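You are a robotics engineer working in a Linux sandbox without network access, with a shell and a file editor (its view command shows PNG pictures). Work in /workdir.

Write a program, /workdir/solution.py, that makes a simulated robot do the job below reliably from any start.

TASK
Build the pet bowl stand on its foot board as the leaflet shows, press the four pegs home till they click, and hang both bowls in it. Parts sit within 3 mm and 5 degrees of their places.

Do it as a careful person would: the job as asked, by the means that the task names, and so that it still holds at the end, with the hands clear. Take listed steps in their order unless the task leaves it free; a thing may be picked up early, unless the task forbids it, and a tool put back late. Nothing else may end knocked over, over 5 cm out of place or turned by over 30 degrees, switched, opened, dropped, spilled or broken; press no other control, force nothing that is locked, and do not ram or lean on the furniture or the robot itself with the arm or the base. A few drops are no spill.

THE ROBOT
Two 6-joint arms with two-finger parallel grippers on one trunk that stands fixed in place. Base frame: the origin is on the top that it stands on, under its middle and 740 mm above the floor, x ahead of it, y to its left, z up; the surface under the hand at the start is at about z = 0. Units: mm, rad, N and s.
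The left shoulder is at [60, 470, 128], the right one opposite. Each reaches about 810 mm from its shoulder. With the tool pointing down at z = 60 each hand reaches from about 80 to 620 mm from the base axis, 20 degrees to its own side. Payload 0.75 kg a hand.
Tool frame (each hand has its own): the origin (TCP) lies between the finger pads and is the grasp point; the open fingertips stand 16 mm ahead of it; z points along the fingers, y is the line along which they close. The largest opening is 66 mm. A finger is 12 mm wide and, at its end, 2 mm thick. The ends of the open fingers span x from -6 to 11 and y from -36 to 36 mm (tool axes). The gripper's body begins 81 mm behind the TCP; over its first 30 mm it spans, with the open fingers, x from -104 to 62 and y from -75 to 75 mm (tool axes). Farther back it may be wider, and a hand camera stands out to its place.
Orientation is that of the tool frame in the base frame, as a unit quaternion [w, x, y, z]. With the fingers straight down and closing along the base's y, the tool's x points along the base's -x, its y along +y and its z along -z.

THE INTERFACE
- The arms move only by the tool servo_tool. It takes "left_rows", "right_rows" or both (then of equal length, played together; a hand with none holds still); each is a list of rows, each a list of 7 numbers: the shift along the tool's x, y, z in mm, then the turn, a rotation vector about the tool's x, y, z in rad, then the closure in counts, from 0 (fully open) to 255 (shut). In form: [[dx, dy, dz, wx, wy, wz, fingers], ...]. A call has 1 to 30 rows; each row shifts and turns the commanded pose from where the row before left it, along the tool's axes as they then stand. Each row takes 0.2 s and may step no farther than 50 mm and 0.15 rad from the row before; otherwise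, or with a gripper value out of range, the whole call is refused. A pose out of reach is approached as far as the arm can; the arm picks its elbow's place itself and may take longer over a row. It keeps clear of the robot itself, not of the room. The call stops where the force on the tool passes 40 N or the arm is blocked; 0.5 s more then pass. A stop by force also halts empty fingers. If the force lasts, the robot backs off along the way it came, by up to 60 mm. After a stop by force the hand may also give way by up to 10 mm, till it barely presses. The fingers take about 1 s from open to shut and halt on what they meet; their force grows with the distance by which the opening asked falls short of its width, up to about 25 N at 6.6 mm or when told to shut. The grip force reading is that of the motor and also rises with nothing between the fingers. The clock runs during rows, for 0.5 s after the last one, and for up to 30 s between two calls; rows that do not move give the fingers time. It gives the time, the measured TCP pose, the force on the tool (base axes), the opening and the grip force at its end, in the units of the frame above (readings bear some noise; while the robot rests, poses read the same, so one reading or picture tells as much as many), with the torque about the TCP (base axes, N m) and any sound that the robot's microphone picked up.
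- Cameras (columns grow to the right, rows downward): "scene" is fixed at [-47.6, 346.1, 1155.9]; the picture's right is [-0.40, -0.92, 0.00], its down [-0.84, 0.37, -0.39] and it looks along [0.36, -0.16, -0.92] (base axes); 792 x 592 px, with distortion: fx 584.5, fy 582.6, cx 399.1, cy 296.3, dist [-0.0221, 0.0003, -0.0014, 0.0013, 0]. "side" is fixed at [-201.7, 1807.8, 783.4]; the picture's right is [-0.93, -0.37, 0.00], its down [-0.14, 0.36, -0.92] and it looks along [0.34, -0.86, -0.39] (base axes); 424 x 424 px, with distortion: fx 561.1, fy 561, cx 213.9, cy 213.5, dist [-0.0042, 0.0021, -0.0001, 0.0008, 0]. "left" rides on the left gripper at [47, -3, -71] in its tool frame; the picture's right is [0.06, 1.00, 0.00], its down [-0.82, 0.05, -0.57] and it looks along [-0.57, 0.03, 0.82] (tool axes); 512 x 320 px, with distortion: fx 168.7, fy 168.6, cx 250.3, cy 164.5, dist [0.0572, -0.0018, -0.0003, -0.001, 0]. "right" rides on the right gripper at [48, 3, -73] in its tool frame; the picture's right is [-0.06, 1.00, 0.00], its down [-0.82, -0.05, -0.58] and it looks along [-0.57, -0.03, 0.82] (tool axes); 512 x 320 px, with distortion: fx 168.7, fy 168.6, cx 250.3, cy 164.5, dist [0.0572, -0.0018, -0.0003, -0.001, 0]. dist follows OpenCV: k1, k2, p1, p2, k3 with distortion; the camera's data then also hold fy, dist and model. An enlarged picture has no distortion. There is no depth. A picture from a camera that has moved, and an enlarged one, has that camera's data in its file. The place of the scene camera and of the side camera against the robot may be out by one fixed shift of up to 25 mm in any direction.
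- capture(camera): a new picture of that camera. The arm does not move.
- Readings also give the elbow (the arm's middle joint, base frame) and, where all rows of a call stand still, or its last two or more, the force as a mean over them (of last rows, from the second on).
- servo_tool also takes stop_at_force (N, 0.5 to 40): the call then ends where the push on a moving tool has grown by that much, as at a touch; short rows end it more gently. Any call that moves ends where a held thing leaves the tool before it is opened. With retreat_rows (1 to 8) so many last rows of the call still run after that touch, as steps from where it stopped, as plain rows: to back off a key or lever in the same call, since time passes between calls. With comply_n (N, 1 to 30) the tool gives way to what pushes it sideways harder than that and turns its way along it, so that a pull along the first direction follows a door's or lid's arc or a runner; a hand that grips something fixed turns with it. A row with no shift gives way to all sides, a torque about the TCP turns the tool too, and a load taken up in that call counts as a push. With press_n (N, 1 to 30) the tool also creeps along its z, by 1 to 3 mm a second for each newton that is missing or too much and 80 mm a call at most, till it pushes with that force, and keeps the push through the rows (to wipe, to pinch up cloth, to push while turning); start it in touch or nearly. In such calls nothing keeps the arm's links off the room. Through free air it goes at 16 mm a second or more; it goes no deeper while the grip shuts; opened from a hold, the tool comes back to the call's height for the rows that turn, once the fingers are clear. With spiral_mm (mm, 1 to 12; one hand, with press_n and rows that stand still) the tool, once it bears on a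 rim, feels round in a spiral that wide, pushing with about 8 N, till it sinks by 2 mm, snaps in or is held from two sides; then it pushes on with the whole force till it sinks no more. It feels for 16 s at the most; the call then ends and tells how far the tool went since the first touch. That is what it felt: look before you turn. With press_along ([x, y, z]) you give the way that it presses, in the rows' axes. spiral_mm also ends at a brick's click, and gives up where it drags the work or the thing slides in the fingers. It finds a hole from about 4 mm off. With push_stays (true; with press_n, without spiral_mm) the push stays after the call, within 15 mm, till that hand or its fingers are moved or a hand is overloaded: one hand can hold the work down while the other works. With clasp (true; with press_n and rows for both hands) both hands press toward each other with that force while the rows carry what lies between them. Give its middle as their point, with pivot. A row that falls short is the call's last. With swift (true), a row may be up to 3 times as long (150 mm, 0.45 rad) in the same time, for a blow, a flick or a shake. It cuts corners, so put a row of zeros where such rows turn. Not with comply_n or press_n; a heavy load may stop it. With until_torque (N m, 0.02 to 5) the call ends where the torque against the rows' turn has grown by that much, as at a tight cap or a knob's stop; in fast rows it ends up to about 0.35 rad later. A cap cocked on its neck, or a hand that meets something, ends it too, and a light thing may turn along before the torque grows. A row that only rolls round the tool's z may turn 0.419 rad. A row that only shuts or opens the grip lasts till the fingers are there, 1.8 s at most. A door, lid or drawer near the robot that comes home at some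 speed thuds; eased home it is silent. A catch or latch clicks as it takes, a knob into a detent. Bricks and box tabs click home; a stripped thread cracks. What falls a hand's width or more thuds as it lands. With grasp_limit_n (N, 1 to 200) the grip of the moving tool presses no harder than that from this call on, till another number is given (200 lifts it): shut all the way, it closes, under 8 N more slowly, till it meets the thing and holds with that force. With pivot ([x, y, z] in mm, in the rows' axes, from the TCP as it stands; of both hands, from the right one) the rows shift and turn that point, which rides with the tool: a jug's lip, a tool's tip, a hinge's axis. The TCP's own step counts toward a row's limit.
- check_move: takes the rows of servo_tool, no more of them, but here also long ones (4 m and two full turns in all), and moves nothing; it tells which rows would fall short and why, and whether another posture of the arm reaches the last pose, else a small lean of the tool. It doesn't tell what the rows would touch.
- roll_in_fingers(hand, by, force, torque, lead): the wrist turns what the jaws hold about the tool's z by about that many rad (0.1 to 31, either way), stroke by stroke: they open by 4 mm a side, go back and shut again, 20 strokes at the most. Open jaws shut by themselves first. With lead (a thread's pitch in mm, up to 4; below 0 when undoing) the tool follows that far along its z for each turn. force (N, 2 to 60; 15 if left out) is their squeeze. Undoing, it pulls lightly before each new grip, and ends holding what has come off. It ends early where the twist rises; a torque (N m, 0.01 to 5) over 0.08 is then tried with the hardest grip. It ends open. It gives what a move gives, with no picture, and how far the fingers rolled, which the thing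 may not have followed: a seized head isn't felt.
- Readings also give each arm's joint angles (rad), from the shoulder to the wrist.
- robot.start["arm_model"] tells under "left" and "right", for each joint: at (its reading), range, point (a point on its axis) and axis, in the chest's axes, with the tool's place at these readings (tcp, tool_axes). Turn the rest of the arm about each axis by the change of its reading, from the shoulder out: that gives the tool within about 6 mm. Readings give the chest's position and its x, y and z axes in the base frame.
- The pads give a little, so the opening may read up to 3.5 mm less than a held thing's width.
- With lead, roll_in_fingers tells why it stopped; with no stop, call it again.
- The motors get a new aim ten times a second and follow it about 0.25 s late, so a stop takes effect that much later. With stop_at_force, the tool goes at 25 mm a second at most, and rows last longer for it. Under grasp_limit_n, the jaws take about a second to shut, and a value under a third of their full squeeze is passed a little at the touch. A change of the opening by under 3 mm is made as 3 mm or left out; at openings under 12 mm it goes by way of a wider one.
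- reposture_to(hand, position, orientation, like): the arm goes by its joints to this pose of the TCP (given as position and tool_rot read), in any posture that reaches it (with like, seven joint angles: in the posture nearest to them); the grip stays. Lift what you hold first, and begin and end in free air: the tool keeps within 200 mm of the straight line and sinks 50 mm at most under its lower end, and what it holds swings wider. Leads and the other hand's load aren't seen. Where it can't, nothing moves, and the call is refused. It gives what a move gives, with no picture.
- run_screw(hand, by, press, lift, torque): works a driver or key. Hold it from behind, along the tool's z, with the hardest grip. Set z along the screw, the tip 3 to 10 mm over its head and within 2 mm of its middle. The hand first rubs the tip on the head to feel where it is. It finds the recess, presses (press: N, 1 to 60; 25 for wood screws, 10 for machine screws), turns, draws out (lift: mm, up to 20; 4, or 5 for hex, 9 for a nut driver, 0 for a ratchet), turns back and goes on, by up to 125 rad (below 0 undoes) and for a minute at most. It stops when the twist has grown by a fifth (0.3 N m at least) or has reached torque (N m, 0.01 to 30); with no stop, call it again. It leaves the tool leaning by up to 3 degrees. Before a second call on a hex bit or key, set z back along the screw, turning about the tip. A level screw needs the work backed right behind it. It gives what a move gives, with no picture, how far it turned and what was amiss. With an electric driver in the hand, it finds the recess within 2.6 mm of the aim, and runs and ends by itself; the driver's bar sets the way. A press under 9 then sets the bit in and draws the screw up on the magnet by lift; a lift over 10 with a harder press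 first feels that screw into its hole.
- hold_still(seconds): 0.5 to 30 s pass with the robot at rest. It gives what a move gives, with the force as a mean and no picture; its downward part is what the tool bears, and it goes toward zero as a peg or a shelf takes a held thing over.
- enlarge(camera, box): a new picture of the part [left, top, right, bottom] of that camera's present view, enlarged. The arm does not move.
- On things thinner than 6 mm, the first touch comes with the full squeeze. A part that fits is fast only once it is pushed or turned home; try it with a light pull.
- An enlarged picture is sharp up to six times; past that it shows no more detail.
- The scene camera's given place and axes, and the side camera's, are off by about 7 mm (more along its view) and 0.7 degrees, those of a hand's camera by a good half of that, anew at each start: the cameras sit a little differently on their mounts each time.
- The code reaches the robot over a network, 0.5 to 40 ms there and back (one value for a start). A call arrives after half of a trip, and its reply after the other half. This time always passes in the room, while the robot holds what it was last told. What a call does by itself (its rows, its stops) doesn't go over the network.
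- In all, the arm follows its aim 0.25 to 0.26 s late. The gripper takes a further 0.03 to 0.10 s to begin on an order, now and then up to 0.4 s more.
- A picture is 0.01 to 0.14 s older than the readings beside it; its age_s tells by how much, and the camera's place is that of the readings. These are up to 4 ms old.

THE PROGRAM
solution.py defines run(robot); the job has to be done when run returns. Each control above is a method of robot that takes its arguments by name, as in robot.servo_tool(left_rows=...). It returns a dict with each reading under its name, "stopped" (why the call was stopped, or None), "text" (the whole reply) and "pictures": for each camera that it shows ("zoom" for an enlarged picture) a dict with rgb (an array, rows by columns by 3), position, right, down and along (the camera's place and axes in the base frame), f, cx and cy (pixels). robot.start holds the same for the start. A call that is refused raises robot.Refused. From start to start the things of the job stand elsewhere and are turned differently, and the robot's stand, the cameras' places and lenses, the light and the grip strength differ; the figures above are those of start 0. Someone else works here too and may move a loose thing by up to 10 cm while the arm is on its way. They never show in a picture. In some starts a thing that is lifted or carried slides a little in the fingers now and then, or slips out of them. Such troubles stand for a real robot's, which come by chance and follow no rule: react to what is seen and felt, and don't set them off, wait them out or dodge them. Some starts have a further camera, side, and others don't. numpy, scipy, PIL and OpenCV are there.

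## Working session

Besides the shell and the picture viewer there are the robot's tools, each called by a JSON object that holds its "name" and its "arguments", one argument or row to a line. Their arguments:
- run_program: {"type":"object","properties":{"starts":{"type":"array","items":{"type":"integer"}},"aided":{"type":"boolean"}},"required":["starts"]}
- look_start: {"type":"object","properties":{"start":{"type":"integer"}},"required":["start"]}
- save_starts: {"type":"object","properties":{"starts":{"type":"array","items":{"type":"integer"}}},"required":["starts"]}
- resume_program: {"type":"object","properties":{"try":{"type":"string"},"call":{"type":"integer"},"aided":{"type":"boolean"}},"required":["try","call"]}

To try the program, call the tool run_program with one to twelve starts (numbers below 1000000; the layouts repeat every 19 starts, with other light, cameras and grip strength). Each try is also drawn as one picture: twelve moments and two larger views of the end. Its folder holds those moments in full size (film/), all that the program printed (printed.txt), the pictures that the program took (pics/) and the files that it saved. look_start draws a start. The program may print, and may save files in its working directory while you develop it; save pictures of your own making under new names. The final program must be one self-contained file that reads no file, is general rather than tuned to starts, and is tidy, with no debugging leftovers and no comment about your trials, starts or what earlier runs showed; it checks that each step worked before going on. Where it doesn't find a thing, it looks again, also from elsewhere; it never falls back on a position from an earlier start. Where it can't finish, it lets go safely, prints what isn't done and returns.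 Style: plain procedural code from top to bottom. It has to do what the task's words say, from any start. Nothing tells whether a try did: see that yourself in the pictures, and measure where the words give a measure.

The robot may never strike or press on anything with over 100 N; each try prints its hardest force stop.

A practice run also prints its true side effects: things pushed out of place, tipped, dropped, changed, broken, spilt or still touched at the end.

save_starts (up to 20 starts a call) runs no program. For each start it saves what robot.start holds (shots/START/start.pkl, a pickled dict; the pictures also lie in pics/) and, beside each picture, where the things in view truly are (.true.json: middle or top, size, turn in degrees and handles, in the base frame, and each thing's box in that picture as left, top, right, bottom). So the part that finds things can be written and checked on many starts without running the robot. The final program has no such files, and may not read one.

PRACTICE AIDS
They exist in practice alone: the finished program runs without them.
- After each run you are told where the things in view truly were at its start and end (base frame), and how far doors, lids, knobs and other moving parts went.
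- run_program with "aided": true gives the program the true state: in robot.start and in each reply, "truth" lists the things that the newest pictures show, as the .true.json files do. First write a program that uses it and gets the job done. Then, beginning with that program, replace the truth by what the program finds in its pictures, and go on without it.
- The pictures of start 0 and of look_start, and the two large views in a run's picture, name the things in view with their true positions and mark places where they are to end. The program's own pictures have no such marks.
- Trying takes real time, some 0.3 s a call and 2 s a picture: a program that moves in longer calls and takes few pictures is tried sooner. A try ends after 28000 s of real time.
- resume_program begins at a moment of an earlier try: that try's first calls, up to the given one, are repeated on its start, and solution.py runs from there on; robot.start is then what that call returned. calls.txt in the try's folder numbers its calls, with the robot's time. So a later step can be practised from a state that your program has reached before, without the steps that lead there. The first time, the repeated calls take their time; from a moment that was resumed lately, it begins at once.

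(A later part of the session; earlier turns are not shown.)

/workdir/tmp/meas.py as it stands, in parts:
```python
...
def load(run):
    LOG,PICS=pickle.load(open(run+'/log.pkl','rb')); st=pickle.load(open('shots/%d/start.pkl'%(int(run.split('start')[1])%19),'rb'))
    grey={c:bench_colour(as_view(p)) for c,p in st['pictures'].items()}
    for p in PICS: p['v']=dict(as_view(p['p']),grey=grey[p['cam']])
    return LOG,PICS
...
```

```bash
cd /workdir; awk '$1>=323 && $1<=372' runs/032_start193/dbg.txt | cut -c1-170 | head -110; cat tmp/mos.py; ls runs/032_start193 runs/032_start193/film
```

```text
323   385 settle_twin . leg 2 -> False 
323   385 astray leg 2 1 -> False 
323   385 make_sure right leg 2 1 -> None cpu 0.6
323   385 place . -> None cpu 3.2
323   385 SEATED
323   385 CHECKPOINT plan
323   385 STEP pick left long rail 2 42 [('left', 3), ('left', 0)] 1.3 cpu 1
324   390 travel right . -> None 
325   394 travel left . -> None 
326   394    obs left  long rail 2 True 0.98 [-0.1  1.2  0.1  0.1  0.  -0. ] prior [0.8 0.8 0.8 0.2 0.2 0.2]
326   394    obs left  board False 0.61 [ 0.1 -0.  -0.1  0.  -0.  -0.1] prior [0.7 0.3 0.7 0.2 0.2 0.2]
326   394    obs left  long rail 1 True 0.96 [-0.3 -0.1 -0.3 -0.1  0.1  0.1] prior [0.6 0.4 0.6 0.2 0.2 0.1]
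326   394 settle_twin . long rail 2 -> False 
327   395 slide left . 0.4 -> None 
328   395    obs left  long rail 2 True 0.99 [ 0.4  0.3 -0.8 -0.  -0.2 -0.1] prior [0.6 0.4 0.5 0.2 0.2 0.1]
328   395    obs left  board False 0.35 [ 0.2  0.2 -0.  -0.  -0.  -0.1] prior [0.6 0.3 0.6 0.2 0.1 0.1]
328   395    obs left  holder True 0.72 [-0.   0.2  1.2 -0.5 -0.1  0. ] prior [0.6 0.3 0.4 0.2 0.2 0.2]
329   397 slide left . 0.1 -> None 
330   397    obs left  long rail 2 True 0.97 [ 0.1  0.3 -0.8  0.  -0.2  0. ] prior [0.4 0.3 0.3 0.2 0.1 0.1]
330   397    obs left  holder True 0.74 [-0.3 -0.1  1.  -0.2 -0.1  0. ] prior [0.4 0.3 0.3 0.2 0.1 0.2]
330   397    obs left  long rail 1 True 0.91 [-0.2 -0.1  0.2 -0.  -0.   0.1] prior [0.3 0.3 0.4 0.2 0.1 0.1]
333   400   settle True 3 [-0.4 -2.1 -1.  -0.3 -0.4  0. ] -> [-0.9 -1.3  0.6 -0.9  0.7  0.9]
333   400 close_in left long rail 2 . 42 -> None 
334   401 grip left 0 -> 13.2 
334   401 take left long rail 2 . -> True 
335   403 slide left . 0.3 -> None 
336   403    obs left  long rail 2 True 0.99 [ 1.9  0.1 -0.2  0.1 -0.2  0.1] prior [1.8 0.5 2.  0.9 2.8 1.1]
336   403    obs left  holder True 0.76 [ 0.1  0.9  0.6 -0.1  0.  -0. ] prior [0.5 0.5 0.5 0.2 0.2 0.2]
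336   403    obs left  long rail 1 True 0.90 [-0.3 -0.2 -0.2 -0.  -0.1  0. ] prior [0.4 0.4 0.4 0.2 0.1 0.1]
336   403 pick . -> None cpu 0.6
336   403 CHECKPOINT plan
336   403 STEP put down left 41.2 [('left', 152), ('left', 40)] 1.1 cpu 0
337   410 travel left . -> None 
338   410    obs left  long rail 2 False 0.60 [ 0.1  0.  -0.1  0.  -0.1 -0. ] prior [2.3 0.3 1.7 0.8 2.  0.3]
338   410    obs left  long rail 2 False 0.60 [11.  -0.1 -0.5  0.1  0.2 -0.1] prior [ 7.4  0.5  8.2  1.3 12.2  1. ]
339   412 slide left . 0.2 -> None 
339   412   settle True 0 [-0.   1.6  0.6  0.4 -0.2  0.1] -> [-0.   1.6  0.6  0.4 -0.2  0.1]
340   414   dip 3.2 
340   414   letgo
342   416 grip left 41.2 -> 41.2 
343   416 REPLY servo_tool ['heard: thud, thud']
343   418 slide left . 0.3 -> None 
344   418    obs left  long rail 2 False 0.00 [0. 0. 0. 0. 0. 0.] prior [3.1 2.1 0.9 0.6 0.5 4. ]
344   418    obs left  long rail 2 False 0.06 [ 1.2  4.9 -1.3 -0.3  0.  14.3] prior [10.5 10.2  1.4  1.1  1.1 15.5]
344   418 put_down . -> None 
354   422    obs scene board True 0.96 [ 0.3 -0.1 -0.3  0.3  0.  -0.1] prior [0.2 0.2 0.2 0.1 0.  0.1]
354   422    obs scene holder True 0.74 [ 0.2  0.2  0.3 -0.2 -0.1  0.1] prior [0.1 0.2 0.3 0.1 0.1 0.1]
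354   422    obs scene end rail 1 True 0.98 [ 0.   0.1 -0.  -0.  -0.   0.1] prior [0.2 0.3 0.3 0.1 0.1 0.3]
354   422    obs scene cross rail True 0.98 [-0.1  0.1  0.1 -0.1 -0.  -0. ] prior [0.2 0.2 0.3 0.1 0.1 0.3]
354   422    obs scene top True 0.96 [-0.  -0.   0.4  0.   0.1  0. ] prior [0.1 0.1 0.2 0.1 0.1 0.1]
354   422    obs scene long rail 1 True 1.00 [-0.1 -0.2  0.   0.2 -0.   0. ] prior [0.1 0.1 0.2 0.1 0.1 0. ]
354   422    obs scene end rail 2 True 0.87 [ 0.  -0.1  0.   0.1  0.  -0. ] prior [0.4 0.2 0.3 0.1 0.1 0.3]
354   422    obs scene bowl 1 True 1.00 [-0.1  0.1  0.4  0.   0.   0. ] prior [0.1 0.1 0.3 0.1 0.1 1. ]
354   422    obs scene bowl 2 True 1.00 [ 0.1  0.2  0.  -0.1 -0.  -0. ] prior [0.1 0.1 0.2 0.1 0.1 1. ]
354   422    obs scene peg 1 True 0.94 [ 0.1  0.   0.2 -0.2 -0.6 -0. ] prior [0.4 0.2 0.3 0.7 1.1 1.4]
354   422    obs scene peg 2 True 0.71 [ 0.1  0.  -0.   0.2 -0.5  0. ] prior [0.4 0.3 0.2 0.7 1.2 1.4]
354   422    obs scene peg 3 True 0.81 [ 0.1  0.   0.1 -0.1  0.  -0. ] prior [0.4 0.3 0.3 0.8 1.2 1.4]
354   422    obs scene peg 4 True 0.76 [ 0.   0.  -0.   0.1  0.1  0. ] prior [0.4 0.2 0.3 0.7 1.2 1.4]
354   422 survey . -> . cpu 1.8
364   428    obs scene board True 0.95 [ 0.2 -0.1 -0.3  0.3  0.  -0. ] prior [0.1 0.1 0.1 0.1 0.  0.1]
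364   428    obs scene holder True 0.74 [ 0.1  0.1  0.3 -0.2 -0.1  0.1] prior [0.1 0.1 0.2 0.1 0.1 0.1]
364   428    obs scene end rail 1 True 0.99 [-0.   0.1 -0.  -0.   0.   0. ] prior [0.1 0.3 0.3 0.1 0.1 0.2]
364   428    obs scene cross rail True 0.98 [-0.1  0.2  0.1 -0.1 -0.  -0. ] prior [0.2 0.2 0.3 0.1 0.1 0.2]
364   428    obs scene top True 0.97 [ 0.  -0.1  0.3 -0.   0.1  0. ] prior [0.1 0.1 0.2 0.1 0.1 0. ]
364   428    obs scene long rail 1 True 1.00 [-0.1 -0.2 -0.   0.2 -0.   0. ] prior [0.1 0.1 0.2 0.1 0.1 0. ]
364   428    obs scene end rail 2 True 0.83 [-0.  -0.1  0.   0.1  0.  -0. ] prior [0.3 0.1 0.3 0.1 0.1 0.2]
364   428    obs scene bowl 1 True 1.00 [-0.1  0.1  0.4  0.   0.   0. ] prior [0.1 0.1 0.3 0.1 0.1 1. ]
364   428    obs scene bowl 2 True 1.00 [ 0.1  0.1  0.  -0.1 -0.  -0. ] prior [0.1 0.1 0.2 0.1 0.1 1. ]
364   428    obs scene peg 1 True 0.89 [ 0.1  0.1  0.1 -0.3 -0.6 -0. ] prior [0.4 0.2 0.3 0.6 0.9 1.4]
364   428    obs scene peg 2 True 0.67 [ 0.1  0.   0.   0.1 -0.2  0. ] prior [0.4 0.2 0.2 0.7 1.  1.4]
364   428    obs scene peg 3 True 0.77 [ 0.1  0.   0.  -0.1 -0.2 -0. ] prior [0.4 0.3 0.2 0.7 1.1 1.4]
364   428    obs scene peg 4 True 0.78 [ 0.  -0.  -0.1 -0.   0.  -0. ] prior [0.4 0.1 0.2 0.5 1.1 1.4]
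364   428 survey . -> . cpu 1.8
365   435 travel left . -> None 
366   435    obs left  board True 0.94 [-0.4  0.1 -0.5 -0.1  0.1 -0. ] prior [1.1 1.2 0.9 0.2 0.2 0.2]
366   435    obs left  long rail 1 True 1.00 [-0.5 -0.3 -0.3  0.1 -0.  -0. ] prior [0.6 0.4 0.5 0.2 0.1 0.1]
366   435    obs left  leg 3 True 0.99 [-0.1 -0.5 -0.1 -0.1 -0.  -0. ] prior [0.4 0.6 0.4 0.4 0.3 0.6]
367   439 travel left . -> None 
368   439    obs left  board True 0.95 [-0.4 -0.9  0.2  0.1  0.2 -0.1] prior [1.  1.  0.9 0.2 0.2 0.2]
368   439    obs left  leg 4 True 0.98 [ 0.   0.5 -0.2 -0.1 -0.1  0.3] prior [0.4 0.4 0.6 0.2 0.3 0.4]
368   439    obs left  long rail 2 True 0.93 [ 0.1  0.5 -0.   0.  -0.   0. ] prior [1.1 1.1 0.6 0.1 0.2 1. ]
368   439 enter . long rail . . -> long rail 2 
369   439    obs scene long rail 2 True 0.68 [ 1.2 -0.9 -0.1 -0.  -0.  -0.1] prior [1.2 0.3 0.2 0.1 0.1 0.2]
369   439 settle_twin . long rail 2 -> True 
369   439 travel left None -> out of reach 
369   439 travel left None -> out of reach 
369   439 travel left None -> out of reach 
369   439 travel left None -> out of reach 
369   439 travel left None -> out of reach 
370   446 travel left . -> None 
370   446 travel right None -> out of reach 
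370   446 travel right None -> out of reach 
370   446 travel right None -> out of reach 
370   446 travel right None -> out of reach 
370   446 travel right None -> out of reach 
370   446 travel right None -> out of reach 
370   446 travel right None -> out of reach 
370   446 look_for . -> None cpu 6.2
370   446 CHECKPOINT plan
370   446 STEP pick right long rail 1 42 [('right', 114)] 1.5 cpu 0
371   450 travel right . -> None 
372   450    obs right long rail 1 True 1.00 [-1.7  0.4  2.1  0.   0.3  0. ] prior [0.8 0.8 0.8 0.2 0.2 0.2]
372   450    obs right leg 2 True 0.98 [-0.5 -0.5 -0.3  0.5 -0.  -0.8] prior [0.9 0.7 0.6 0.7 0.7 0.8]
372   450    obs right bowl 2 True 0.97 [ 0.4 -0.4 -1.1 -0.  -0.2  0.1] prior [0.4 0.4 0.6 0.2 0.2 1. ]
372   450 settle_twin . long rail 1 -> False 
import cv2,numpy as np,sys,glob
run=sys.argv[1]; ns=sys.argv[2:]; ims=[]
for n in ns:
    f=glob.glob(f'runs/{run}/dbg/{int(n):03d}.jpg') or glob.glob(f'runs/{run}/pics/{int(n):03d}_*.png'); im=cv2.imread(f[0])
    W,H=(960,600) if len(ns)<=4 else (640,400)
    k=min(W/im.shape[1],H/im.shape[0]); im=cv2.resize(im,None,fx=k,fy=k,interpolation=cv2.INTER_AREA); o=np.zeros((H,W,3),np.uint8); o[:im.shape[0],:im.shape[1]]=im[:H,:W]
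    cv2.putText(o,n,(5,22),0,.7,(0,255,0),2); ims.append(o)
c=2 if len(ns)<=4 else 3
while len(ims)%c: ims.append(ims[0]*0)
cv2.imwrite('tmp/o.png',np.vstack([np.hstack(ims[i:i+c]) for i in range(0,len(ims),c)]))
runs/032_start193:
calls.pkl
calls.txt
ck_117.pkl
ck_128.pkl
ck_143.pkl
ck_179.pkl
ck_189.pkl
ck_202.pkl
ck_234.pkl
ck_245.pkl
ck_253.pkl
ck_265.pkl
ck_279.pkl
ck_323.pkl
ck_336.pkl
ck_370.pkl
ck_379.pkl
ck_474.pkl
ck_488.pkl
ck_499.pkl
ck_511.pkl
ck_525.pkl
ck_535.pkl
ck_545.pkl
ck_56.pkl
ck_598.pkl
ck_65.pkl
ck_69.pkl
ck_82.pkl
dbg
dbg.txt
film
film.png
obs.pkl
pics
printed.txt
solution.py

runs/032_start193/film:
00_0s.png
01_27s.png
02_67s.png
03_94s.png
04_120s.png
05_171s.png
06_243s.png
07_304s.png
08_376s.png
09_464s.png
10_637s.png
11_719s.png
```

```bash
cd /workdir; python3 tmp/mos.py 032_start193 336 338 344 368 369 477; sed -n 333,345p runs/032_start193/calls.txt | cut -c1-200
```

```text
333 400.2 s servo_tool
334 401.4 s servo_tool
335 403.1 s servo_tool
336 403.1 s capture
337 410.1 s servo_tool
338 410.1 s capture
339 412.2 s servo_tool
340 413.6 s servo_tool
341 414.5 s servo_tool
342 415.6 s servo_tool
343 417.6 s servo_tool
344 417.6 s capture
345 422.0 s servo_tool
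```

View /workdir/tmp/o.png

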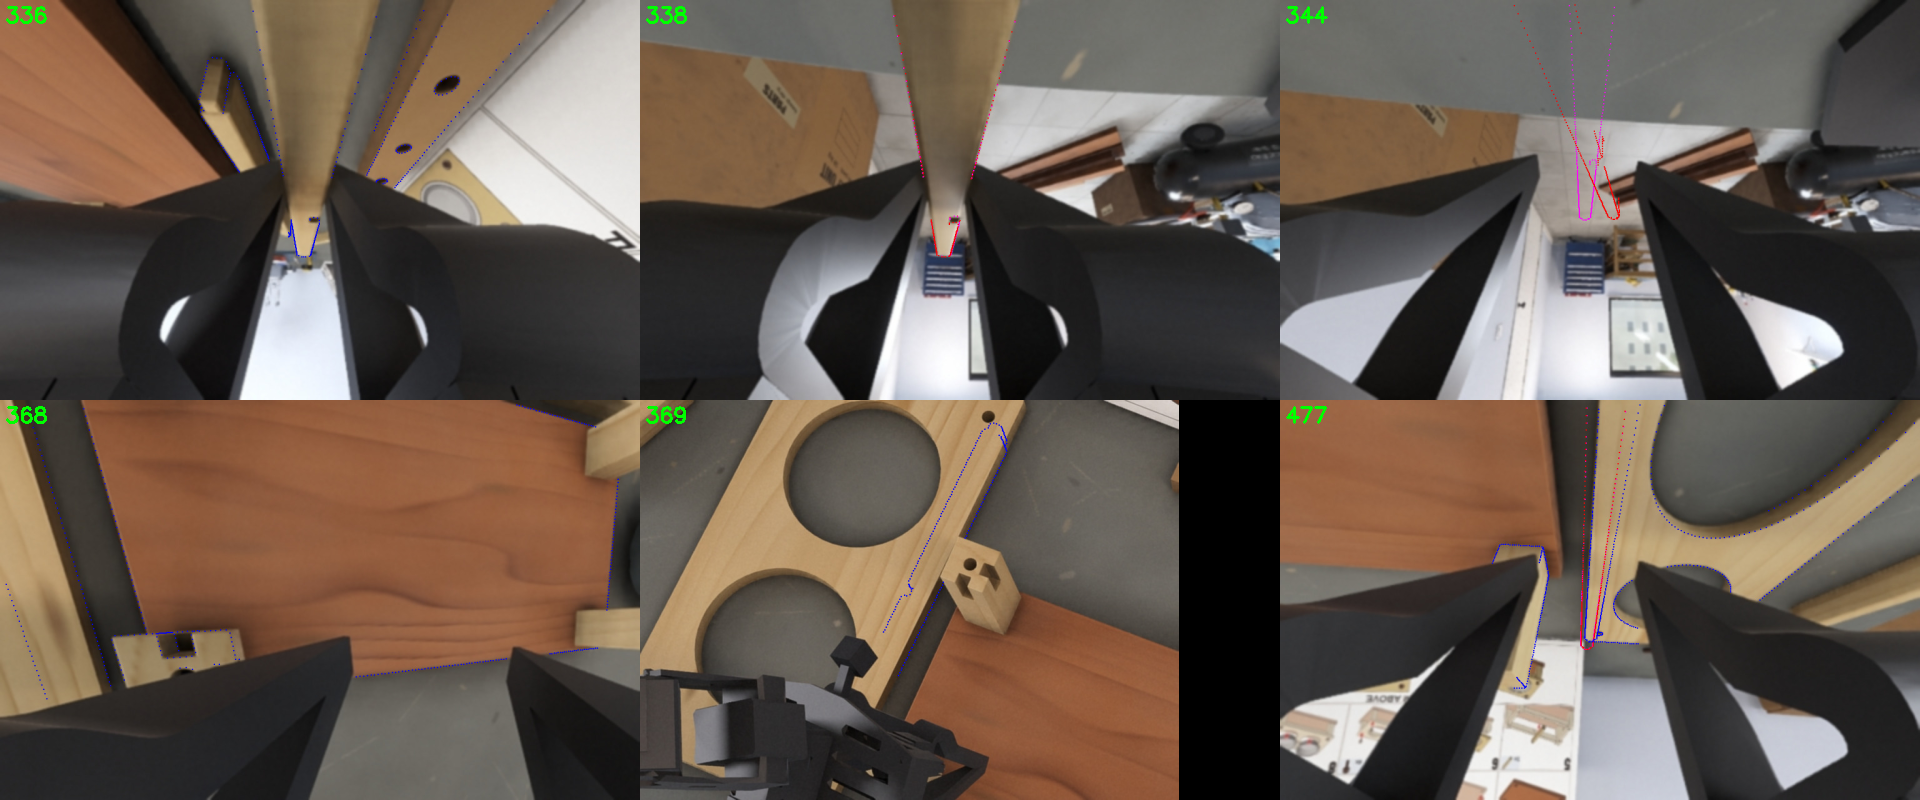

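```bash
cd /workdir; cat src/j_plan.py
```

```text
# ---------------------------------------------------------------- where the parts belong, and how they can be held

def seat_table():
    """The seats in the leaflet's order: pose on the board, depth of the fit, and the points of earlier seats that take the part."""
    seats = []

    def add(kind, x, y, z, yaw, depth, mates):
        seats.append(dict(kind=kind, T=pose((x, y, z)) @ turned(EZ, yaw), depth=depth, mates=[(m, np.r_[p, z]) for m, p in mates]))

    add('board', 0, 0, 0, 0, 0, [])
    for (x, y), yaw in zip(CORNERS, (0, 270, 90, 180)):
        add('leg', x, y, 48.7, yaw, 16.8, [(0, (x - 20, y)), (0, (x + 20, y))])
    for y, yaw, legs in ((-66, 0, (1, 3)), (66, 180, (2, 4))):
        add('long rail', 0, y, 88.2, yaw, 28, zip(legs, [(-134, y), (134, y)]))
    for x, legs in ((-145, (1, 2)), (145, (3, 4))):
        add('end rail', x, 0, 88.2, 90, 28, zip(legs, [(x, -55), (x, 55)]))
    add('cross rail', 0, 0, 92.2, 90, 20, [(5, (0, -61)), (6, (0, 61))])
    add('top', 0, 0, 109.2, 0, 0, enumerate(CORNERS, 1))
    for x, y in CORNERS:
        add('peg', x, y, 107.2, 0, 30, [(10, (x - 20, y)), (10, (x + 20, y))])
    for x, y in BOWL_HOLES:
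        add('bowl', x, y, 98.2, 0, 38, [(10, (x - 20, y)), (10, (x + 20, y))])
    return seats


SEATS = seat_table()
PINCH, FINGERTIP = np.array([4.3, 0, 10]), np.array([4.3, 0, 16.3])
SPINS = [rot(EZ * k * np.pi / 12) for k in range(24)]
ALIKE = {'end rail': HALF_TURNS, 'cross rail': HALF_TURNS, 'top': HALF_TURNS, 'peg': SPINS, 'bowl': SPINS}
PASSED_ON = ('leg', 'long rail', 'end rail', 'cross rail')
LET_GO_ABOVE = {'peg': 10, 'bowl': 26.5}
LEEWAY = {'leg': 2.5, 'long rail': (9, 4), 'end rail': (9, 4), 'cross rail': (9, 4), 'top': 1.6, 'peg': 3, 'bowl': 8}
PUSHES = {'leg': (8, 16), 'long rail': (5, 10), 'end rail': (5, 10), 'cross rail': (5, 10), 'peg': (10, 17, 24, 31), 'bowl': (4,)}


def seat_pose(index, foot=None):
    """Where a part has to go, given where the parts that take it (or just the one under a foot) really are."""
    seat, board = SEATS[index], locate('board')
    if any(m not in state['seated'] for m, _ in seat['mates']):
        return board @ seat['T']
    meant = np.array([p for _, p in seat['mates']])
    found = np.array([apply(inv(board) @ locate(state['seated'][m]) @ inv(SEATS[m]['T']), p) for m, p in seat['mates']])
    a, b = meant - meant.mean(0), found - found.mean(0)
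    yaw = np.arctan2(np.cross(a, b)[:, 2].sum(), (a * b).sum())
    used = slice(None) if foot is None or 'rail' not in seat['kind'] else [np.linalg.norm(meant - apply(seat['T'], foot), axis=1).argmin()]
    return board @ pose(found[used].mean(0), rot(EZ * yaw)) @ pose(-meant[used].mean(0)) @ seat['T']


def pinches(point, inward, across, width, pitches, cost=0.0):
    """Tool poses in a part's frame that pinch a point from one side, at some pitches and either way round."""
    return [dict(T=facing(point, inward, way * across) @ turned(EY, pitch) @ pose(-PINCH), width=width, cost=cost, roll=0.45)
            for way in (1, -1) for pitch in pitches]


def grasp_list(kind):
    """The ways to hold a kind of part. A bowl hangs level only if the outer fingertip reaches its wall under the rim."""
    fan, grasps = (0, -20, 20, -35, 35), []
    if kind == 'leg':
        for across in (EX, EY):
            grasps += pinches((0, 0, 20), -EZ, across, 30, (0, -20, 20, -35, 35, -50, 50))
            for way in (1, -1):
                grasps += pinches((0, 0, -17), way * np.cross(across, EZ), across, 30, fan)
    elif 'rail' in kind:
        height = SHAPES[kind]['half'][2]
        for x, cost in ((-18, 0), (18, 0), (-60, 0.5), (60, 0.5)) if kind == 'long rail' else ((0, 0), (-28, 0.4), (28, 0.4)):
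            for way in (1, -1) if kind == 'long rail' else (1,):
                grasps += pinches((x, 0, way * (14 - height) / 2), -way * EZ, EY, 14, fan, cost)
                grasps += pinches((x, way * 3, 0), -way * EY, EZ, 2 * height, fan, cost)
    elif kind == 'top':
        grasps = pinches((0, 0, 2.5), -EZ, EX, 27.5, (0, -12, 12, -24, 24, -34, 34))
    elif kind == 'peg':
        for pitch in (0, 20, 42, 60, 80, 100, 120):
            grasps += [dict(g, T=g['T'] @ pose(-2.4 * EZ)) for g in pinches((0, 0, 14.5), -EZ, EY, 18, (pitch, -pitch) if pitch else (0,))
                       if g['T'][1, 1] > 0]
    elif kind == 'bowl':
        lean = rot(EY * np.radians(31))
        grasps = [dict(g, roll=0.75) for g in pinches((50.7, 0, 6.1), -lean @ EZ, lean @ EX, 9, (0, -14, 14, -26, 26))]
    hull = walls_of(HULLS[kind])
    return [g for g in grasps if clearance(hand_bodies(g['T'], 66)[8:], hull) > 6]


GRASPS = {kind: grasp_list(kind) for kind in SHAPES}


# ---------------------------------------------------------------- planning a part's way into its seat

STANDOFF = 65


def backed(T, distance):
    return T @ pose(-EZ * distance)


def raised(T, height):
    return pose(EZ * height) @ T


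def tilt_of(T):
    return np.degrees(np.arccos(np.clip(-T[2, 2], -1, 1)))


def strain(q):
    """How awkward a posture is: stretched out, or with the wrist straight, folded or wrung."""
    return (3 * max(0, 0.95 - q[2]) + 2 * max(0, 0.7 - q[4]) + 3 * max(0, q[4] - 1.85)
            + 0.5 * max(0, abs(q[3]) - 0.8) + 0.2 * max(0, abs(q[5]) - 2))


def stances(hand, grasp, poses, lift, fuss):
    """The ways a hand can reach a part at one of these poses, back off and lift it, as (cost, pose's number, postures), best first."""
    found = []
    for i, P in enumerate(poses):
        T = P @ grasp['T']
        q = solve(hand, T) if tilt_of(T) < 53 and abs(T[2, 1]) < grasp['roll'] else None
        others = [] if q is None else [solve(hand, U, q, 0.07) for U in (backed(T, STANDOFF), raised(T, lift))]
        if others and all(o is not None and np.abs(o - q).max() < 0.8 for o in others):
            cost = grasp['cost'] + fuss * (tilt_of(T) / 45) ** 2 + 2 * T[2, 1] ** 2 + max(map(strain, [q] + others))
            found.append((cost, i, [q] + others))
    return sorted(found, key=lambda f: f[0])


def crowding(hand, grasp, postures, walls):
    """The widest opening for which there is room at the postures, and what the lack of room costs."""
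    bodies = [arm_bodies(hand, q, 66) for q in postures]
    body = min(clearance(b[1:2] + b[10:], walls, 22) for b in bodies)
    for extra in (28, 18, 11) if body > 7 else ():
        opening = min(66, grasp['width'] + extra)
        fingers = arm_bodies(hand, postures[0], opening)[2:10]
        tips, sides = clearance(fingers, walls, 8), clearance([(s, raised(T, 5)) for s, T in fingers], walls, 8)
        if tips > 0.3 and sides > min(4, extra / 5):
            return opening, (22 - body) / 20 + (28 - extra) / 30
    return None, np.inf


def best_stance(hand, grasp, poses, lift, fuss, walls):
    """The least costly stance for which there is room: (cost, pose's number, opening), or None."""
    best = None
    for cost, i, postures in stances(hand, grasp, poses, lift, fuss)[:12]:
        if best is None or cost < best[0]:
            opening, more = crowding(hand, grasp, postures, walls)
            if opening and (best is None or cost + more < best[0]):
                best = cost + more, i, opening
    return best


def meeting(name, giver, held_by, taken_by, walls):
    """The cost of passing a part from one hand to the other, and its pose for that."""
    G = {giver: held_by['T'], OTHER[giver]: taken_by['T']}
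    wide = [min(66, g['width'] + 24) for g in (held_by, taken_by)]
    room = min(clearance(hand_bodies(backed(held_by['T'], a), wide[0] if a else held_by['width']),
                         walls_of(hand_bodies(backed(taken_by['T'], b), wide[1])), 18) for a, b in ((0, 0), (0, 30), (5, 0), (30, 0)))
    across, down = G['right'][:3, 2] - G['left'][:3, 2], G['right'][:3, 2] + G['left'][:3, 2]
    if room < 8 or np.linalg.norm(across) < 0.5:
        return np.inf, None
    middle = (G['left'][:3, 3] + G['right'][:3, 3]) / 2
    centred, found = inv(facing(middle, -down + 1e-3 * G['left'][:3, 0], across)), []
    for x, y, z, pitch, roll in itertools.product((270, 350), (0, -70, 70), (220, 290), (0, -30, 25), (0, -20, 20)):
        M = pose((x, y, z)) @ turned(EY, pitch) @ turned(EX, roll) @ centred
        qs = [(hand, solve(hand, backed(M @ G[hand], d), None, 0.15)) for hand in SIDE for d in (0, STANDOFF)]
        if all(q is not None for _, q in qs) and all(np.abs(qs[k][1] - qs[k + 1][1]).max() < 0.8 for k in (0, 2)):
            found.append((sum(strain(q) for _, q in qs) / 2 + z / 1000 + abs(pitch) / 300 + abs(roll) / 200, M, qs))
    for cost, M, qs in sorted(found, key=lambda f: f[0])[:25]:
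        apart = clearance(arm_bodies(*qs[0], 66)[:2], walls_of(arm_bodies(*qs[2], 66)))
        if apart > 30 and clearance(part_bodies(name, M), walls) > 30 and all(room_at(hand, q, walls, 66) > 30 for hand, q in qs):
            return 0.8 + cost + (18 - room) / 15, M
    return np.inf, None


def free_spots(name, walls):
    """Poses in which a part could be put down on the bench, well clear of the rest."""
    rng, shape, spots = np.random.default_rng(len(state['mishaps'])), SHAPES[kind_of(name)], []
    rests = [rest @ pose(R=R) for rest in shape['rests'] for R in shape.get('twins', [np.eye(3)])]
    for x, y, yaw in rng.uniform((130, -380, 0), (540, 600, 360), (3000, 3)):
        M = pose((x, y, 0)) @ turned(EZ, yaw) @ rests[len(spots) % len(rests)]
        if len(spots) < 200 + 40 * len(rests) and clearance(part_bodies(name, M), walls[1:], 30) >= 30:
            spots.append(M)
    return spots


def alike_turns(kind):
    return [pose(R=R) for R in ALIKE.get(kind, [np.eye(3)])]


def empty_seats(kind):
    return [index for index, seat in enumerate(SEATS) if seat['kind'] == kind and index not in state['seated']]


def loose_parts(*kinds):
    return [name for name in parts(*kinds) if not things[name]['lost'] and name not in state['seated'].values()]


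def still_to_come(kind):
    """The solids of the parts that are yet to be built in before those of a kind."""
    first = [seat['kind'] for seat in SEATS].index(kind)
    return [(s, seat_pose(i) @ U) for i in range(first) if i not in state['seated'] for s, U in HULLS[SEATS[i]['kind']]]


def shunned(*key):
    return state['mishaps'].get(key, 0)


def ways_to_pick(name, walls):
    """For each hand and grasp with which a part can be picked up: the cost and the step."""
    found, turns = {}, alike_turns(kind_of(name))
    for hand, (g, grasp) in itertools.product(SIDE, enumerate(GRASPS[kind_of(name)])):
        best = best_stance(hand, grasp, [locate(name) @ S for S in turns], 50, 0.4, walls)
        if best:
            found[hand, g] = best[0] + shunned(name, hand, g) + shunned(name), dict(
                do='pick', hand=hand, name=name, grasp=dict(grasp, T=turns[best[1]] @ grasp['T']), opening=best[2], blame=(name, hand, g))
    return found


def ways_to_place(kind, grasps, nodes, walls):
    """The same for putting a part of a kind into an empty seat. Awkward seats are favoured, as they only get harder."""
    found, turns = {}, alike_turns(kind)
    for index in empty_seats(kind):
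        poses = [raised(seat_pose(index), LET_GO_ABOVE.get(kind, 0)) @ S for S in turns]
        options = {node: best_stance(node[0], grasps[node[1]], poses, SEATS[index]['depth'] + 30, 1.5, walls) for node in nodes}
        options = {node: best for node, best in options.items() if best}
        for node, (cost, i, opening) in options.items():
            cost += shunned(index, node[0]) - 1.5 * min(options.values())[0]
            if node not in found or cost < found[node][0]:
                found[node] = cost, dict(do='place', hand=node[0], seat=index, turn=inv(turns[i]), opening=opening, blame=(index, node[0]))
    return found


def hemmed_in(name):
    """Tells if a part lies so close to the board that the growing stand will put it out of reach."""
    later = walls_of(still_to_come(kind_of(name)), 8)
    return (clearance(part_bodies(name), later, 200) < 200 and not ways_to_pick(name, np.concatenate([walls_of(room_bodies([name])), later])))


def plan(names, squeeze=0):
    """The first step of the best way to bring one of these like parts into a seat, or None if there is no way.

    A way is a chain of (hand, grasp), linked by passing the part on or by putting it down. A part whose turn has not
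    come yet is only put down where it will be easy to get. With squeeze, the hands may come so much closer to things."""
    name, kind = names[0], kind_of(names[0])
    grasps, turns, holder, later = list(GRASPS[kind]), alike_turns(kind), things[name]['parent'], still_to_come(kind)

    def around(skip, more=()):
        walls = walls_of(room_bodies(skip) + list(more), -squeeze)
        walls[0, :, 3] -= 0.8 * squeeze
        return walls

    room = around([name] if holder or len(names) == 1 else [], later)
    nodes, starts = list(itertools.product(SIDE, range(len(grasps)))), {}
    if holder:
        grasps.append(dict(grasps[0], T=inv(things[name]['T']), width=arms[holder]['width'], cost=0))
        starts[holder, len(grasps) - 1] = 0, None
    for other in () if holder else names:
        for node, option in ways_to_pick(other, around([other])).items():
            starts[node] = min(option, starts.get(node, option), key=lambda o: o[0])
    ends = ways_to_place(kind, grasps, nodes + list(starts) * bool(holder), room)
    spots = functools.cache(lambda: free_spots(name, room))

    @functools.cache
    def on_bench(node):
        found = {}
        for cost, i, postures in stances(node[0], grasps[node[1]], [M @ S for M in spots() for S in turns], 50, 0.4):
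            found.setdefault(i // len(turns), (cost, i % len(turns), postures))
        return found

    @functools.cache
    def room_on_bench(node, i):
        return crowding(node[0], grasps[node[1]], on_bench(node)[i][2], room)

    @functools.cache
    def link(a, b):
        options = [(np.inf, None)]
        for S in turns if a[0] != b[0] and kind in PASSED_ON and not later else ():
            taken_by = dict(grasps[b[1]], T=S @ grasps[b[1]]['T'])
            cost, M = meeting(name, a[0], grasps[a[1]], taken_by, room)
            options.append((cost, dict(do='pass', hand=a[0], at=M, grasp=taken_by, blame=(kind, b))))
        shared = sorted(on_bench(a).keys() & on_bench(b).keys(), key=lambda i: on_bench(a)[i][0] + on_bench(b)[i][0])
        for i in shared[:20]:
            cost = 0.8 + on_bench(a)[i][0] + on_bench(b)[i][0]
            if cost < min(option[0] for option in options) and room_on_bench(a, i)[0]:
                options.append((cost + room_on_bench(a, i)[1] + room_on_bench(b, i)[1], dict(
                    do='put down', hand=a[0], at=spots()[i] @ turns[on_bench(a)[i][1]], opening=room_on_bench(a, i)[0], blame=(kind, b))))
        cost, step = min(options, key=lambda option: option[0])
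        return cost + shunned(kind, b) + 0.4 * things[name]['handled'], step

    chains = [(starts[a][0] + ends[a][0], [a]) for a in starts if a in ends and not later]
    chains += [(starts[a][0] + ends[b][0] + 1.0, [a, b]) for a in starts for b in ends if a != b or later]
    best = np.inf, None
    for relay in (False, True):
        if relay:
            chains = [(starts[a][0] + ends[b][0] + grasps[m[1]]['cost'] + 2.0, [a, m, b]) for a in starts for b in ends for m in nodes]
        before = link.cache_info().currsize
        for bound, chain in sorted(chains, key=lambda c: c[0]):
            if bound >= best[0] or link.cache_info().currsize - before > (40 if best[1] else 500):
                break
            cost = starts[chain[0]][0] + ends[chain[-1]][0]
            for a, b in zip(chain, chain[1:]):
                cost += link(a, b)[0] if cost < best[0] else 0
            if cost < best[0]:
                best = cost, chain
    cost, chain = best
    return chain and dict(starts[chain[0]][1] or (link(*chain[:2]) if len(chain) > 1 else ends[chain[0]])[1], cost=cost, chain=chain)
```

```bash
cd /workdir; cat src/i_map.py
```

```text
# ---------------------------------------------------------------- the survey, and getting to know the arms

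WOOD = ['top', 'leg', 'long rail', 'end rail', 'cross rail']
AT_REST = (1e3, 1e3, 0.15), (0.1, 0.1, 1e3)


def begin(robot):
    """Sets up the filter from the first readings."""
    for table in (state, things, arms):
        table.clear()
    lenses = {camera: as_view(robot.start['pictures'][camera]) for camera in ('scene', 'left', 'right')}
    state.update(robot=robot, reply=robot.start, cov=np.zeros((0, 0)), lens=lenses, fixtures=[], seated={0: 'board'}, mishaps={}, clicks=0)
    for lens in lenses.values():
        lens['grey'] = bench_colour(lens)
    hang('scene camera', None, lenses['scene']['T'], doubt((14, 14, 18), 0.8))
    for hand in SIDE:
        q = read_joints(robot.start, hand)
        T, mount = fk(hand, q), inv(fk(hand, q)) @ lenses[hand]['T']
        arms[hand] = dict(q=q, offsets=np.zeros(6), mount=mount, width=robot.start[hand + '_gripper_width'], closure=0, aim=T, adrift=True,
                          lag=LAG_MEAN.copy(), **{'lag cov': np.array([np.diag(s ** 2) for s in LAG_SPREAD])})
        hang(hand + ' base', None, np.eye(4), spread(np.eye(4), (6, 6, 3), (0.15, 0.15, 0.4), pose(SHOULDER[hand])))
        hang(hand + ' arm', hand + ' base', T, np.diag(np.radians([0.01, 0.4, 0.5, 2.2, 2.2, 2.2]) ** 2))
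        hang(hand, hand + ' arm', np.eye(4), WOBBLE)
        hang(hand + ' camera', hand, mount, doubt((3.2, 3.2, 5.5), 0.5))
        hang(hand + ' fingers', hand, np.eye(4), doubt(0.01, 0.01))
    note_reply(robot.start)


def bench_picture():
    """The whole bench from the scene camera, put together from enlarged pictures."""
    lens = dict(state['lens']['scene'], T=locate('scene camera'))
    uv = project(lens, BENCH_GRID)
    uv, size = uv[in_picture(lens, uv)], np.array(lens['rgb'].shape[1::-1]) / 2.4
    lo, hi = uv.min(0), np.maximum(uv.max(0), uv.min(0) + size)
    starts = [np.linspace(a, b - s, int(np.ceil((b - a) / (s - 12)))) for a, b, s in zip(lo, hi, size)]
    boxes = [np.r_[c, c + size] for c in map(np.array, itertools.product(*starts)) if ((uv > c) & (uv < c + size)).all(1).any()]
    tiles = [as_view(state['robot'].enlarge(camera='scene', box=[int(v) for v in b])['pictures']['zoom']) for b in boxes]
    return dict(stitch(tiles), T=lens['T'], frame='scene camera', grey=lens['grey'])


def unexplained(view, skip=()):
    """The pixels of the bench that no known part covers."""
    area = np.zeros(view['rgb'].shape[:2], np.uint8)
    paint(area, view, BENCH_GRID, 1)
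    for name in parts():
        if not things[name]['lost'] and kind_of(name) not in skip:
            paint(area, view, hull_points(kind_of(name), locate(name)), 0)
    for body, T in state['fixtures']:
        paint(area, view, apply(T, body['skin']), 0)
    return area


def missing(kind):
    """The names of a kind's parts whose place is not known."""
    names = [f'{kind} {i + 1}' if SHAPES[kind]['count'] > 1 else kind for i in range(SHAPES[kind]['count'])]
    return [name for name in names if name not in things or things[name]['lost']]


def enter(view, kind, T, rest):
    """Enters a part found at T, where it must lie as rest does but for a level shift and turn."""
    name, camera = missing(kind)[0], locate(view['frame'])
    cov = spread(T, (1, 1, 30), 1e-3, facing(T[:3, 3], T[:3, 3] - camera[:3, 3], EY)) + spread(T, 1e-3, (2, 2, 1))
    hang(name, view['frame'], inv(camera) @ T, cov, kind=kind, lost=False, lead=0.0, handled=0)
    rehang(name, None, 0)
    turn = (T @ inv(rest))[:3, :3]
    level = pose(T[:3, 3] * [1, 1, 0], rot(EZ * np.arctan2(turn[1, 0] - turn[0, 1], turn[0, 0] + turn[1, 1]))) @ rest
    expect(name, None, level, spread(level, *AT_REST) + (kind == 'peg') * doubt(0.3, 2))
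    observe(view, name)
    return name


def settle_twin(view, name):
    """Turns a part's frame so that its slots or its notch agree with the pictures so far; tells if it had to."""
    view['T'], shape, walls = locate(view['frame']), SHAPES[kind_of(name)], screens(view, name)
    poses = [locate(name) @ pose(R=R) for R in shape['twins']]
    scores = np.array([edge_support(view, shape, T, walls) if kind_of(name) == 'leg' else notch_support(view, T, walls) for T in poses])
    scores[0] += things[name]['lead']
    turn_frame(name, pose(R=shape['twins'][scores.argmax()]))
    things[name]['lead'] = np.diff(np.sort(scores))[-1]
    return scores.argmax() > 0


def turn_frame(name, turn):
    at, A = things[name]['at'], adjoint(inv(turn))
    things[name]['T'] = things[name]['T'] @ turn
    state['cov'][at] = A @ state['cov'][at]
    state['cov'][:, at] = state['cov'][:, at] @ A.T


def find_standing_pegs(view):
    """Pegs in their holder show as dark heads over its holes."""
    view['T'] = locate(view['frame'])
    T, ring = locate('holder'), np.array(ring_points(EZ * 20, 6.5, (0, 90)))[:, :3]
    bare = np.median(sample(view['rgb'], project(view, apply(T, [(x, 0, 10) for x in (-80, -44, 0, 44, 80)]))), 0)
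    for x, y in HOLDER_HOLES:
        U = pose(apply(T, (x, y, 0)) * [1, 1, 0] + EZ * 25)
        head = np.median(sample(view['rgb'], project(view, apply(U, ring))), 0)
        known = any(gap(locate(name), U)[0] < 10 for name in parts('peg') if not things[name]['lost'])
        if head[1] < 0.65 * bare[1] and missing('peg') and not known:
            enter(view, 'peg', U, pose(EZ * 25))


def gather(view, kinds, level=0.0):
    """Enters the missing parts of these kinds that a picture from above shows lying at a level."""
    kinds = [kind for kind in kinds if missing(kind)]
    if kinds:
        view.update(T=locate(view['frame']), backdrop=None)
        loose = min(1.0, np.trace(relative(view['frame'], None)[2][3:5, 3:5]) / np.radians(1) ** 2)
        for hit in find_parts(view, kinds, unexplained(view, ['board', 'top'] if level else []), level, loose):
            if missing(hit['kind']):
                name = enter(view, hit['kind'], locate(view['frame']) @ hit['seen'], hit['rest'])
                if 'twins' in SHAPES[hit['kind']]:
                    close = take_picture('scene', corners_of(name, 5))
                    observe(close, name)
                    settle_twin(close, name)


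def stand_shape():
    """Once rails hide the board's edges, the stand is known by the wooden parts built in, as one shape."""
    built = [SEATS[index] for index in state['seated'] if SEATS[index]['kind'] in WOOD]
    if len(built) > 4:
        spans = [np.sort(apply(seat['T'], np.outer((-1, 1), SHAPES[seat['kind']]['half'])).round(1), 0) for seat in built]
        return dict(block_shape([span.clip((-999, -999, 12)).T.ravel() for span in spans]), material='pine', half=SHAPES['board']['half'])


def survey(posture=PARKED):
    """With the arms out of the way, checks the stand and the loose parts and looks for those that are missing."""
    withdraw(posture)
    view = bench_picture()
    for name in parts():
        if name == 'board':
            recheck(view, name, spread(locate(name), (50, 50, 0), (0, 0, 12)), stand_shape())
        elif not things[name]['lost'] and things[name]['parent'] is None and observe(view, name) is False:
            things[name]['lost'] = True
    for kinds in (['board'], ['holder'], WOOD, ['bowl']):
        gather(view, kinds)
    if not missing('holder'):
        find_standing_pegs(view)
    gather(view, ['peg'])
    state['fixtures'] = state['fixtures'] or find_leaflet(view, unexplained(view))
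    return view


def viewpoint(hand, target, distance, avoid=()):
    """A posture from which a hand's camera sees a point clear of the fingers, unlike the postures to avoid."""
    rng, walls, best = np.random.default_rng(len(avoid)), obstacles(hand), None
    mount = things[hand + ' camera']['T'][:3, 3]
    for _ in range(300):
        toward = unit(target - SHOULDER[hand])
        T = facing((0, 0, 0), toward * rng.uniform(0, 1.2) - EZ + rng.normal(0, 0.45, 3), rng.normal(size=3))
        T[:3, 3] = target - T[:3, :3] @ (mount + unit([-0.15, 0, 1]) * distance * rng.uniform(0.9, 1.4))
        q = solve(hand, T, margin=0.2)
        if q is None or abs(q[3]) > 1.6 or T[2, 3] < 130 or T[2, 2] > -0.5:
            continue
        unlike = min([np.linalg.norm((q - other)[3:]) for other in avoid], default=0)
        cost = np.abs(q - joints(hand)).max() + np.linalg.norm(T[:3, 3] - target) / 200 - 2 * min(unlike, 1.3)
        if (best is None or cost < best[0]) and room_at(hand, q, walls, 66, load_of(hand)) > 30:
            best = cost, q
    return None if best is None else best[1]


def calibrate(hand):
    """Learns how a hand's camera sits, from its fingers, and how the arm misreads, from known parts; tells if that worked."""
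    postures, good = [], 0
    own = sorted(parts(*WOOD), key=lambda name: np.linalg.norm(locate(name)[:3, 3] - SHOULDER[hand] - [250, 150 * SIDE[hand], 0]))
    for name in ['board', 'board'] + own[:1] + ['board'] * 3:
        q = viewpoint(hand, locate(name)[:3, 3], 260, postures)
        if q is None or travel(hand, q):
            continue
        postures.append(q)
        view = take_picture(hand)
        if np.trace(relative(hand + ' camera', hand)[2][:3, :3]) > 0.5:
            for width in (14, 34):
                shape = finger_shape(grip(hand, width))
                observe(dict(take_picture(hand), open=view['rgb']), hand + ' fingers', shape, 0.75)
            grip(hand, 66)
        if observe(view, name, least=0.7):
            good += 1
            for other in nearby(hand, 5):
                if other != name:
                    observe(view, other, least=0.7)
        if good == 3:
            break
    withdraw(RESTING, [hand])
    return good >= 2
```

```bash
cd /workdir; ls shots | head -50; python3 - <<'E'
import json,glob
f=sorted(glob.glob('shots/*/pics/*scene*.true.json'))
print(len(f)); d=json.load(open(f[0])); print(type(d)); 
L=d if isinstance(d,list) else d.get('things',d)
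print(str(L)[:1500])
E
grep -n "BENCH_GRID\|^BENCH" src/*.py | head; cat tmp/pk.py
```

```text
0
1
10
11
12
13
14
15
16
17
18
2
3
4
5
6
7
8
9
19
<class 'dict'>
[{'name': 'foot board', 'centre': [242.0, 259.0, 12.0], 'size': [340.0, 170.0, 24.0], 'yaw': 8.0, 'tilt': 0, 'foot_top_z': [0.0, 24.0], 'box': [294, 310, 452, 472]}, {'name': 'stand leg', 'centre': [148.0, -167.0, 15.0], 'size': [30.0, 30.0, 107.0], 'yaw': -148.0, 'tilt': 90, 'foot_top_z': [0.0, 30.0], 'box': [554, 315, 595, 360]}, {'name': 'stand leg', 'centre': [264.0, -237.0, 15.0], 'size': [30.0, 30.0, 107.0], 'yaw': 175.0, 'tilt': 90, 'foot_top_z': [0.0, 30.0], 'box': [550, 266, 602, 290]}, {'name': 'stand leg', 'centre': [366.0, -225.0, 15.0], 'size': [30.0, 30.0, 107.0], 'yaw': 175.0, 'tilt': 90, 'foot_top_z': [0.0, 30.0], 'box': [523, 231, 574, 255]}, {'name': 'stand leg', 'centre': [451.0, -144.0, 15.0], 'size': [30.0, 30.0, 107.0], 'yaw': -173.0, 'tilt': 90, 'foot_top_z': [0.0, 30.0], 'box': [482, 218, 521, 238]}, {'name': 'long rail', 'centre': [468.0, 215.0, 14.0], 'size': [273.0, 14.0, 28.0], 'yaw': -88.0, 'tilt': 0, 'foot_top_z': [0.0, 28.0], 'box': [289, 248, 406, 305]}, {'name': 'end rail', 'centre': [192.0, 694.0, 14.0], 'size': [115.0, 14.0, 28.0], 'yaw': -135.0, 'tilt': 0, 'foot_top_z': [0.0, 28.0], 'box': [139, 475, 199, 503]}, {'name': 'long rail', 'centre': [505.0, 205.0, 14.0], 'size': [273.0, 14.0, 28.0], 'yaw': -90.0, 'tilt': 0, 'foot_top_z': [0.0, 28.0], 'box': [288, 235, 404, 287]}, {'name': 'end rail', 'centre': [616.0, 666.0, 14.0], 'size': [115.0, 14.0, 28.0], 'yaw': -11.0, 'tilt': 0, 'foot_top_z': [0.0, 28.0], 'box': [123, 269, 136, 322]}, {'nam
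src/b_solid.py:62:BENCH_TOP, NEXT_BENCH = box(-900, 1500, -1500, 1500, -100, 0, 2000), box(60, 1500, -1500, -660, 0, 260, 2000)
src/f_find.py:5:BENCH_GRID = np.array(list(itertools.product(range(30, 761, 20), range(-560, 791, 20), [0.0])))
src/i_map.py:34:    uv = project(lens, BENCH_GRID)
src/i_map.py:46:    paint(area, view, BENCH_GRID, 1)
exec(open('tmp/meas.py').read())
import pickle,copy
def picmap(run):
    """call number -> picture path"""
    calls=pickle.load(open('runs/%s/calls.pkl'%run,'rb')); fs=sorted(glob.glob('runs/%s/pics/*.json'%run),key=lambda f:int(f.split('/')[-1].split('_')[0]))
    J=[(f,json.load(open(f))) for f in fs]; out={}; j=0
    for n,(k,kw,r) in enumerate(calls,1):
        if k in('capture','enlarge'):
            p=list(r['pictures'].values())[0]
            for i in range(j,len(J)):
                d=J[i][1]
                if abs(d['f']-p['f'])<.2 and abs(d['cx']-p['cx'])<.2 and np.abs(np.array(d['position'])-p['position']).max()<.11: out[n]=(J[i][0][:-5]+'.png',kw['camera']); j=i+1; break
    return out
def getview(run,n,M={}):
    if run not in M: M[run]=picmap(run),pickle.load(open(sorted(glob.glob('runs/%s/ck_*.pkl'%run))[0],'rb'))[0]['lens']
    f,cam=M[run][0][n]
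    return dict(as_view(pic(f)),grey=M[run][1][cam]['grey'],frame=cam+' camera',raw=pic(f)['rgb'])
def ck(run,n):
    s,t,a,_=pickle.load(open('runs/%s/ck_%d.pkl'%(run,n),'rb'))
    for d,e in ((state,s),(things,t),(arms,a)): d.clear(); d.update(e)
def tw(T):
    x=untwist(T); return np.r_[x[:3],np.degrees(x[3:])]
np.set_printoptions(suppress=True,precision=2,linewidth=180)
```

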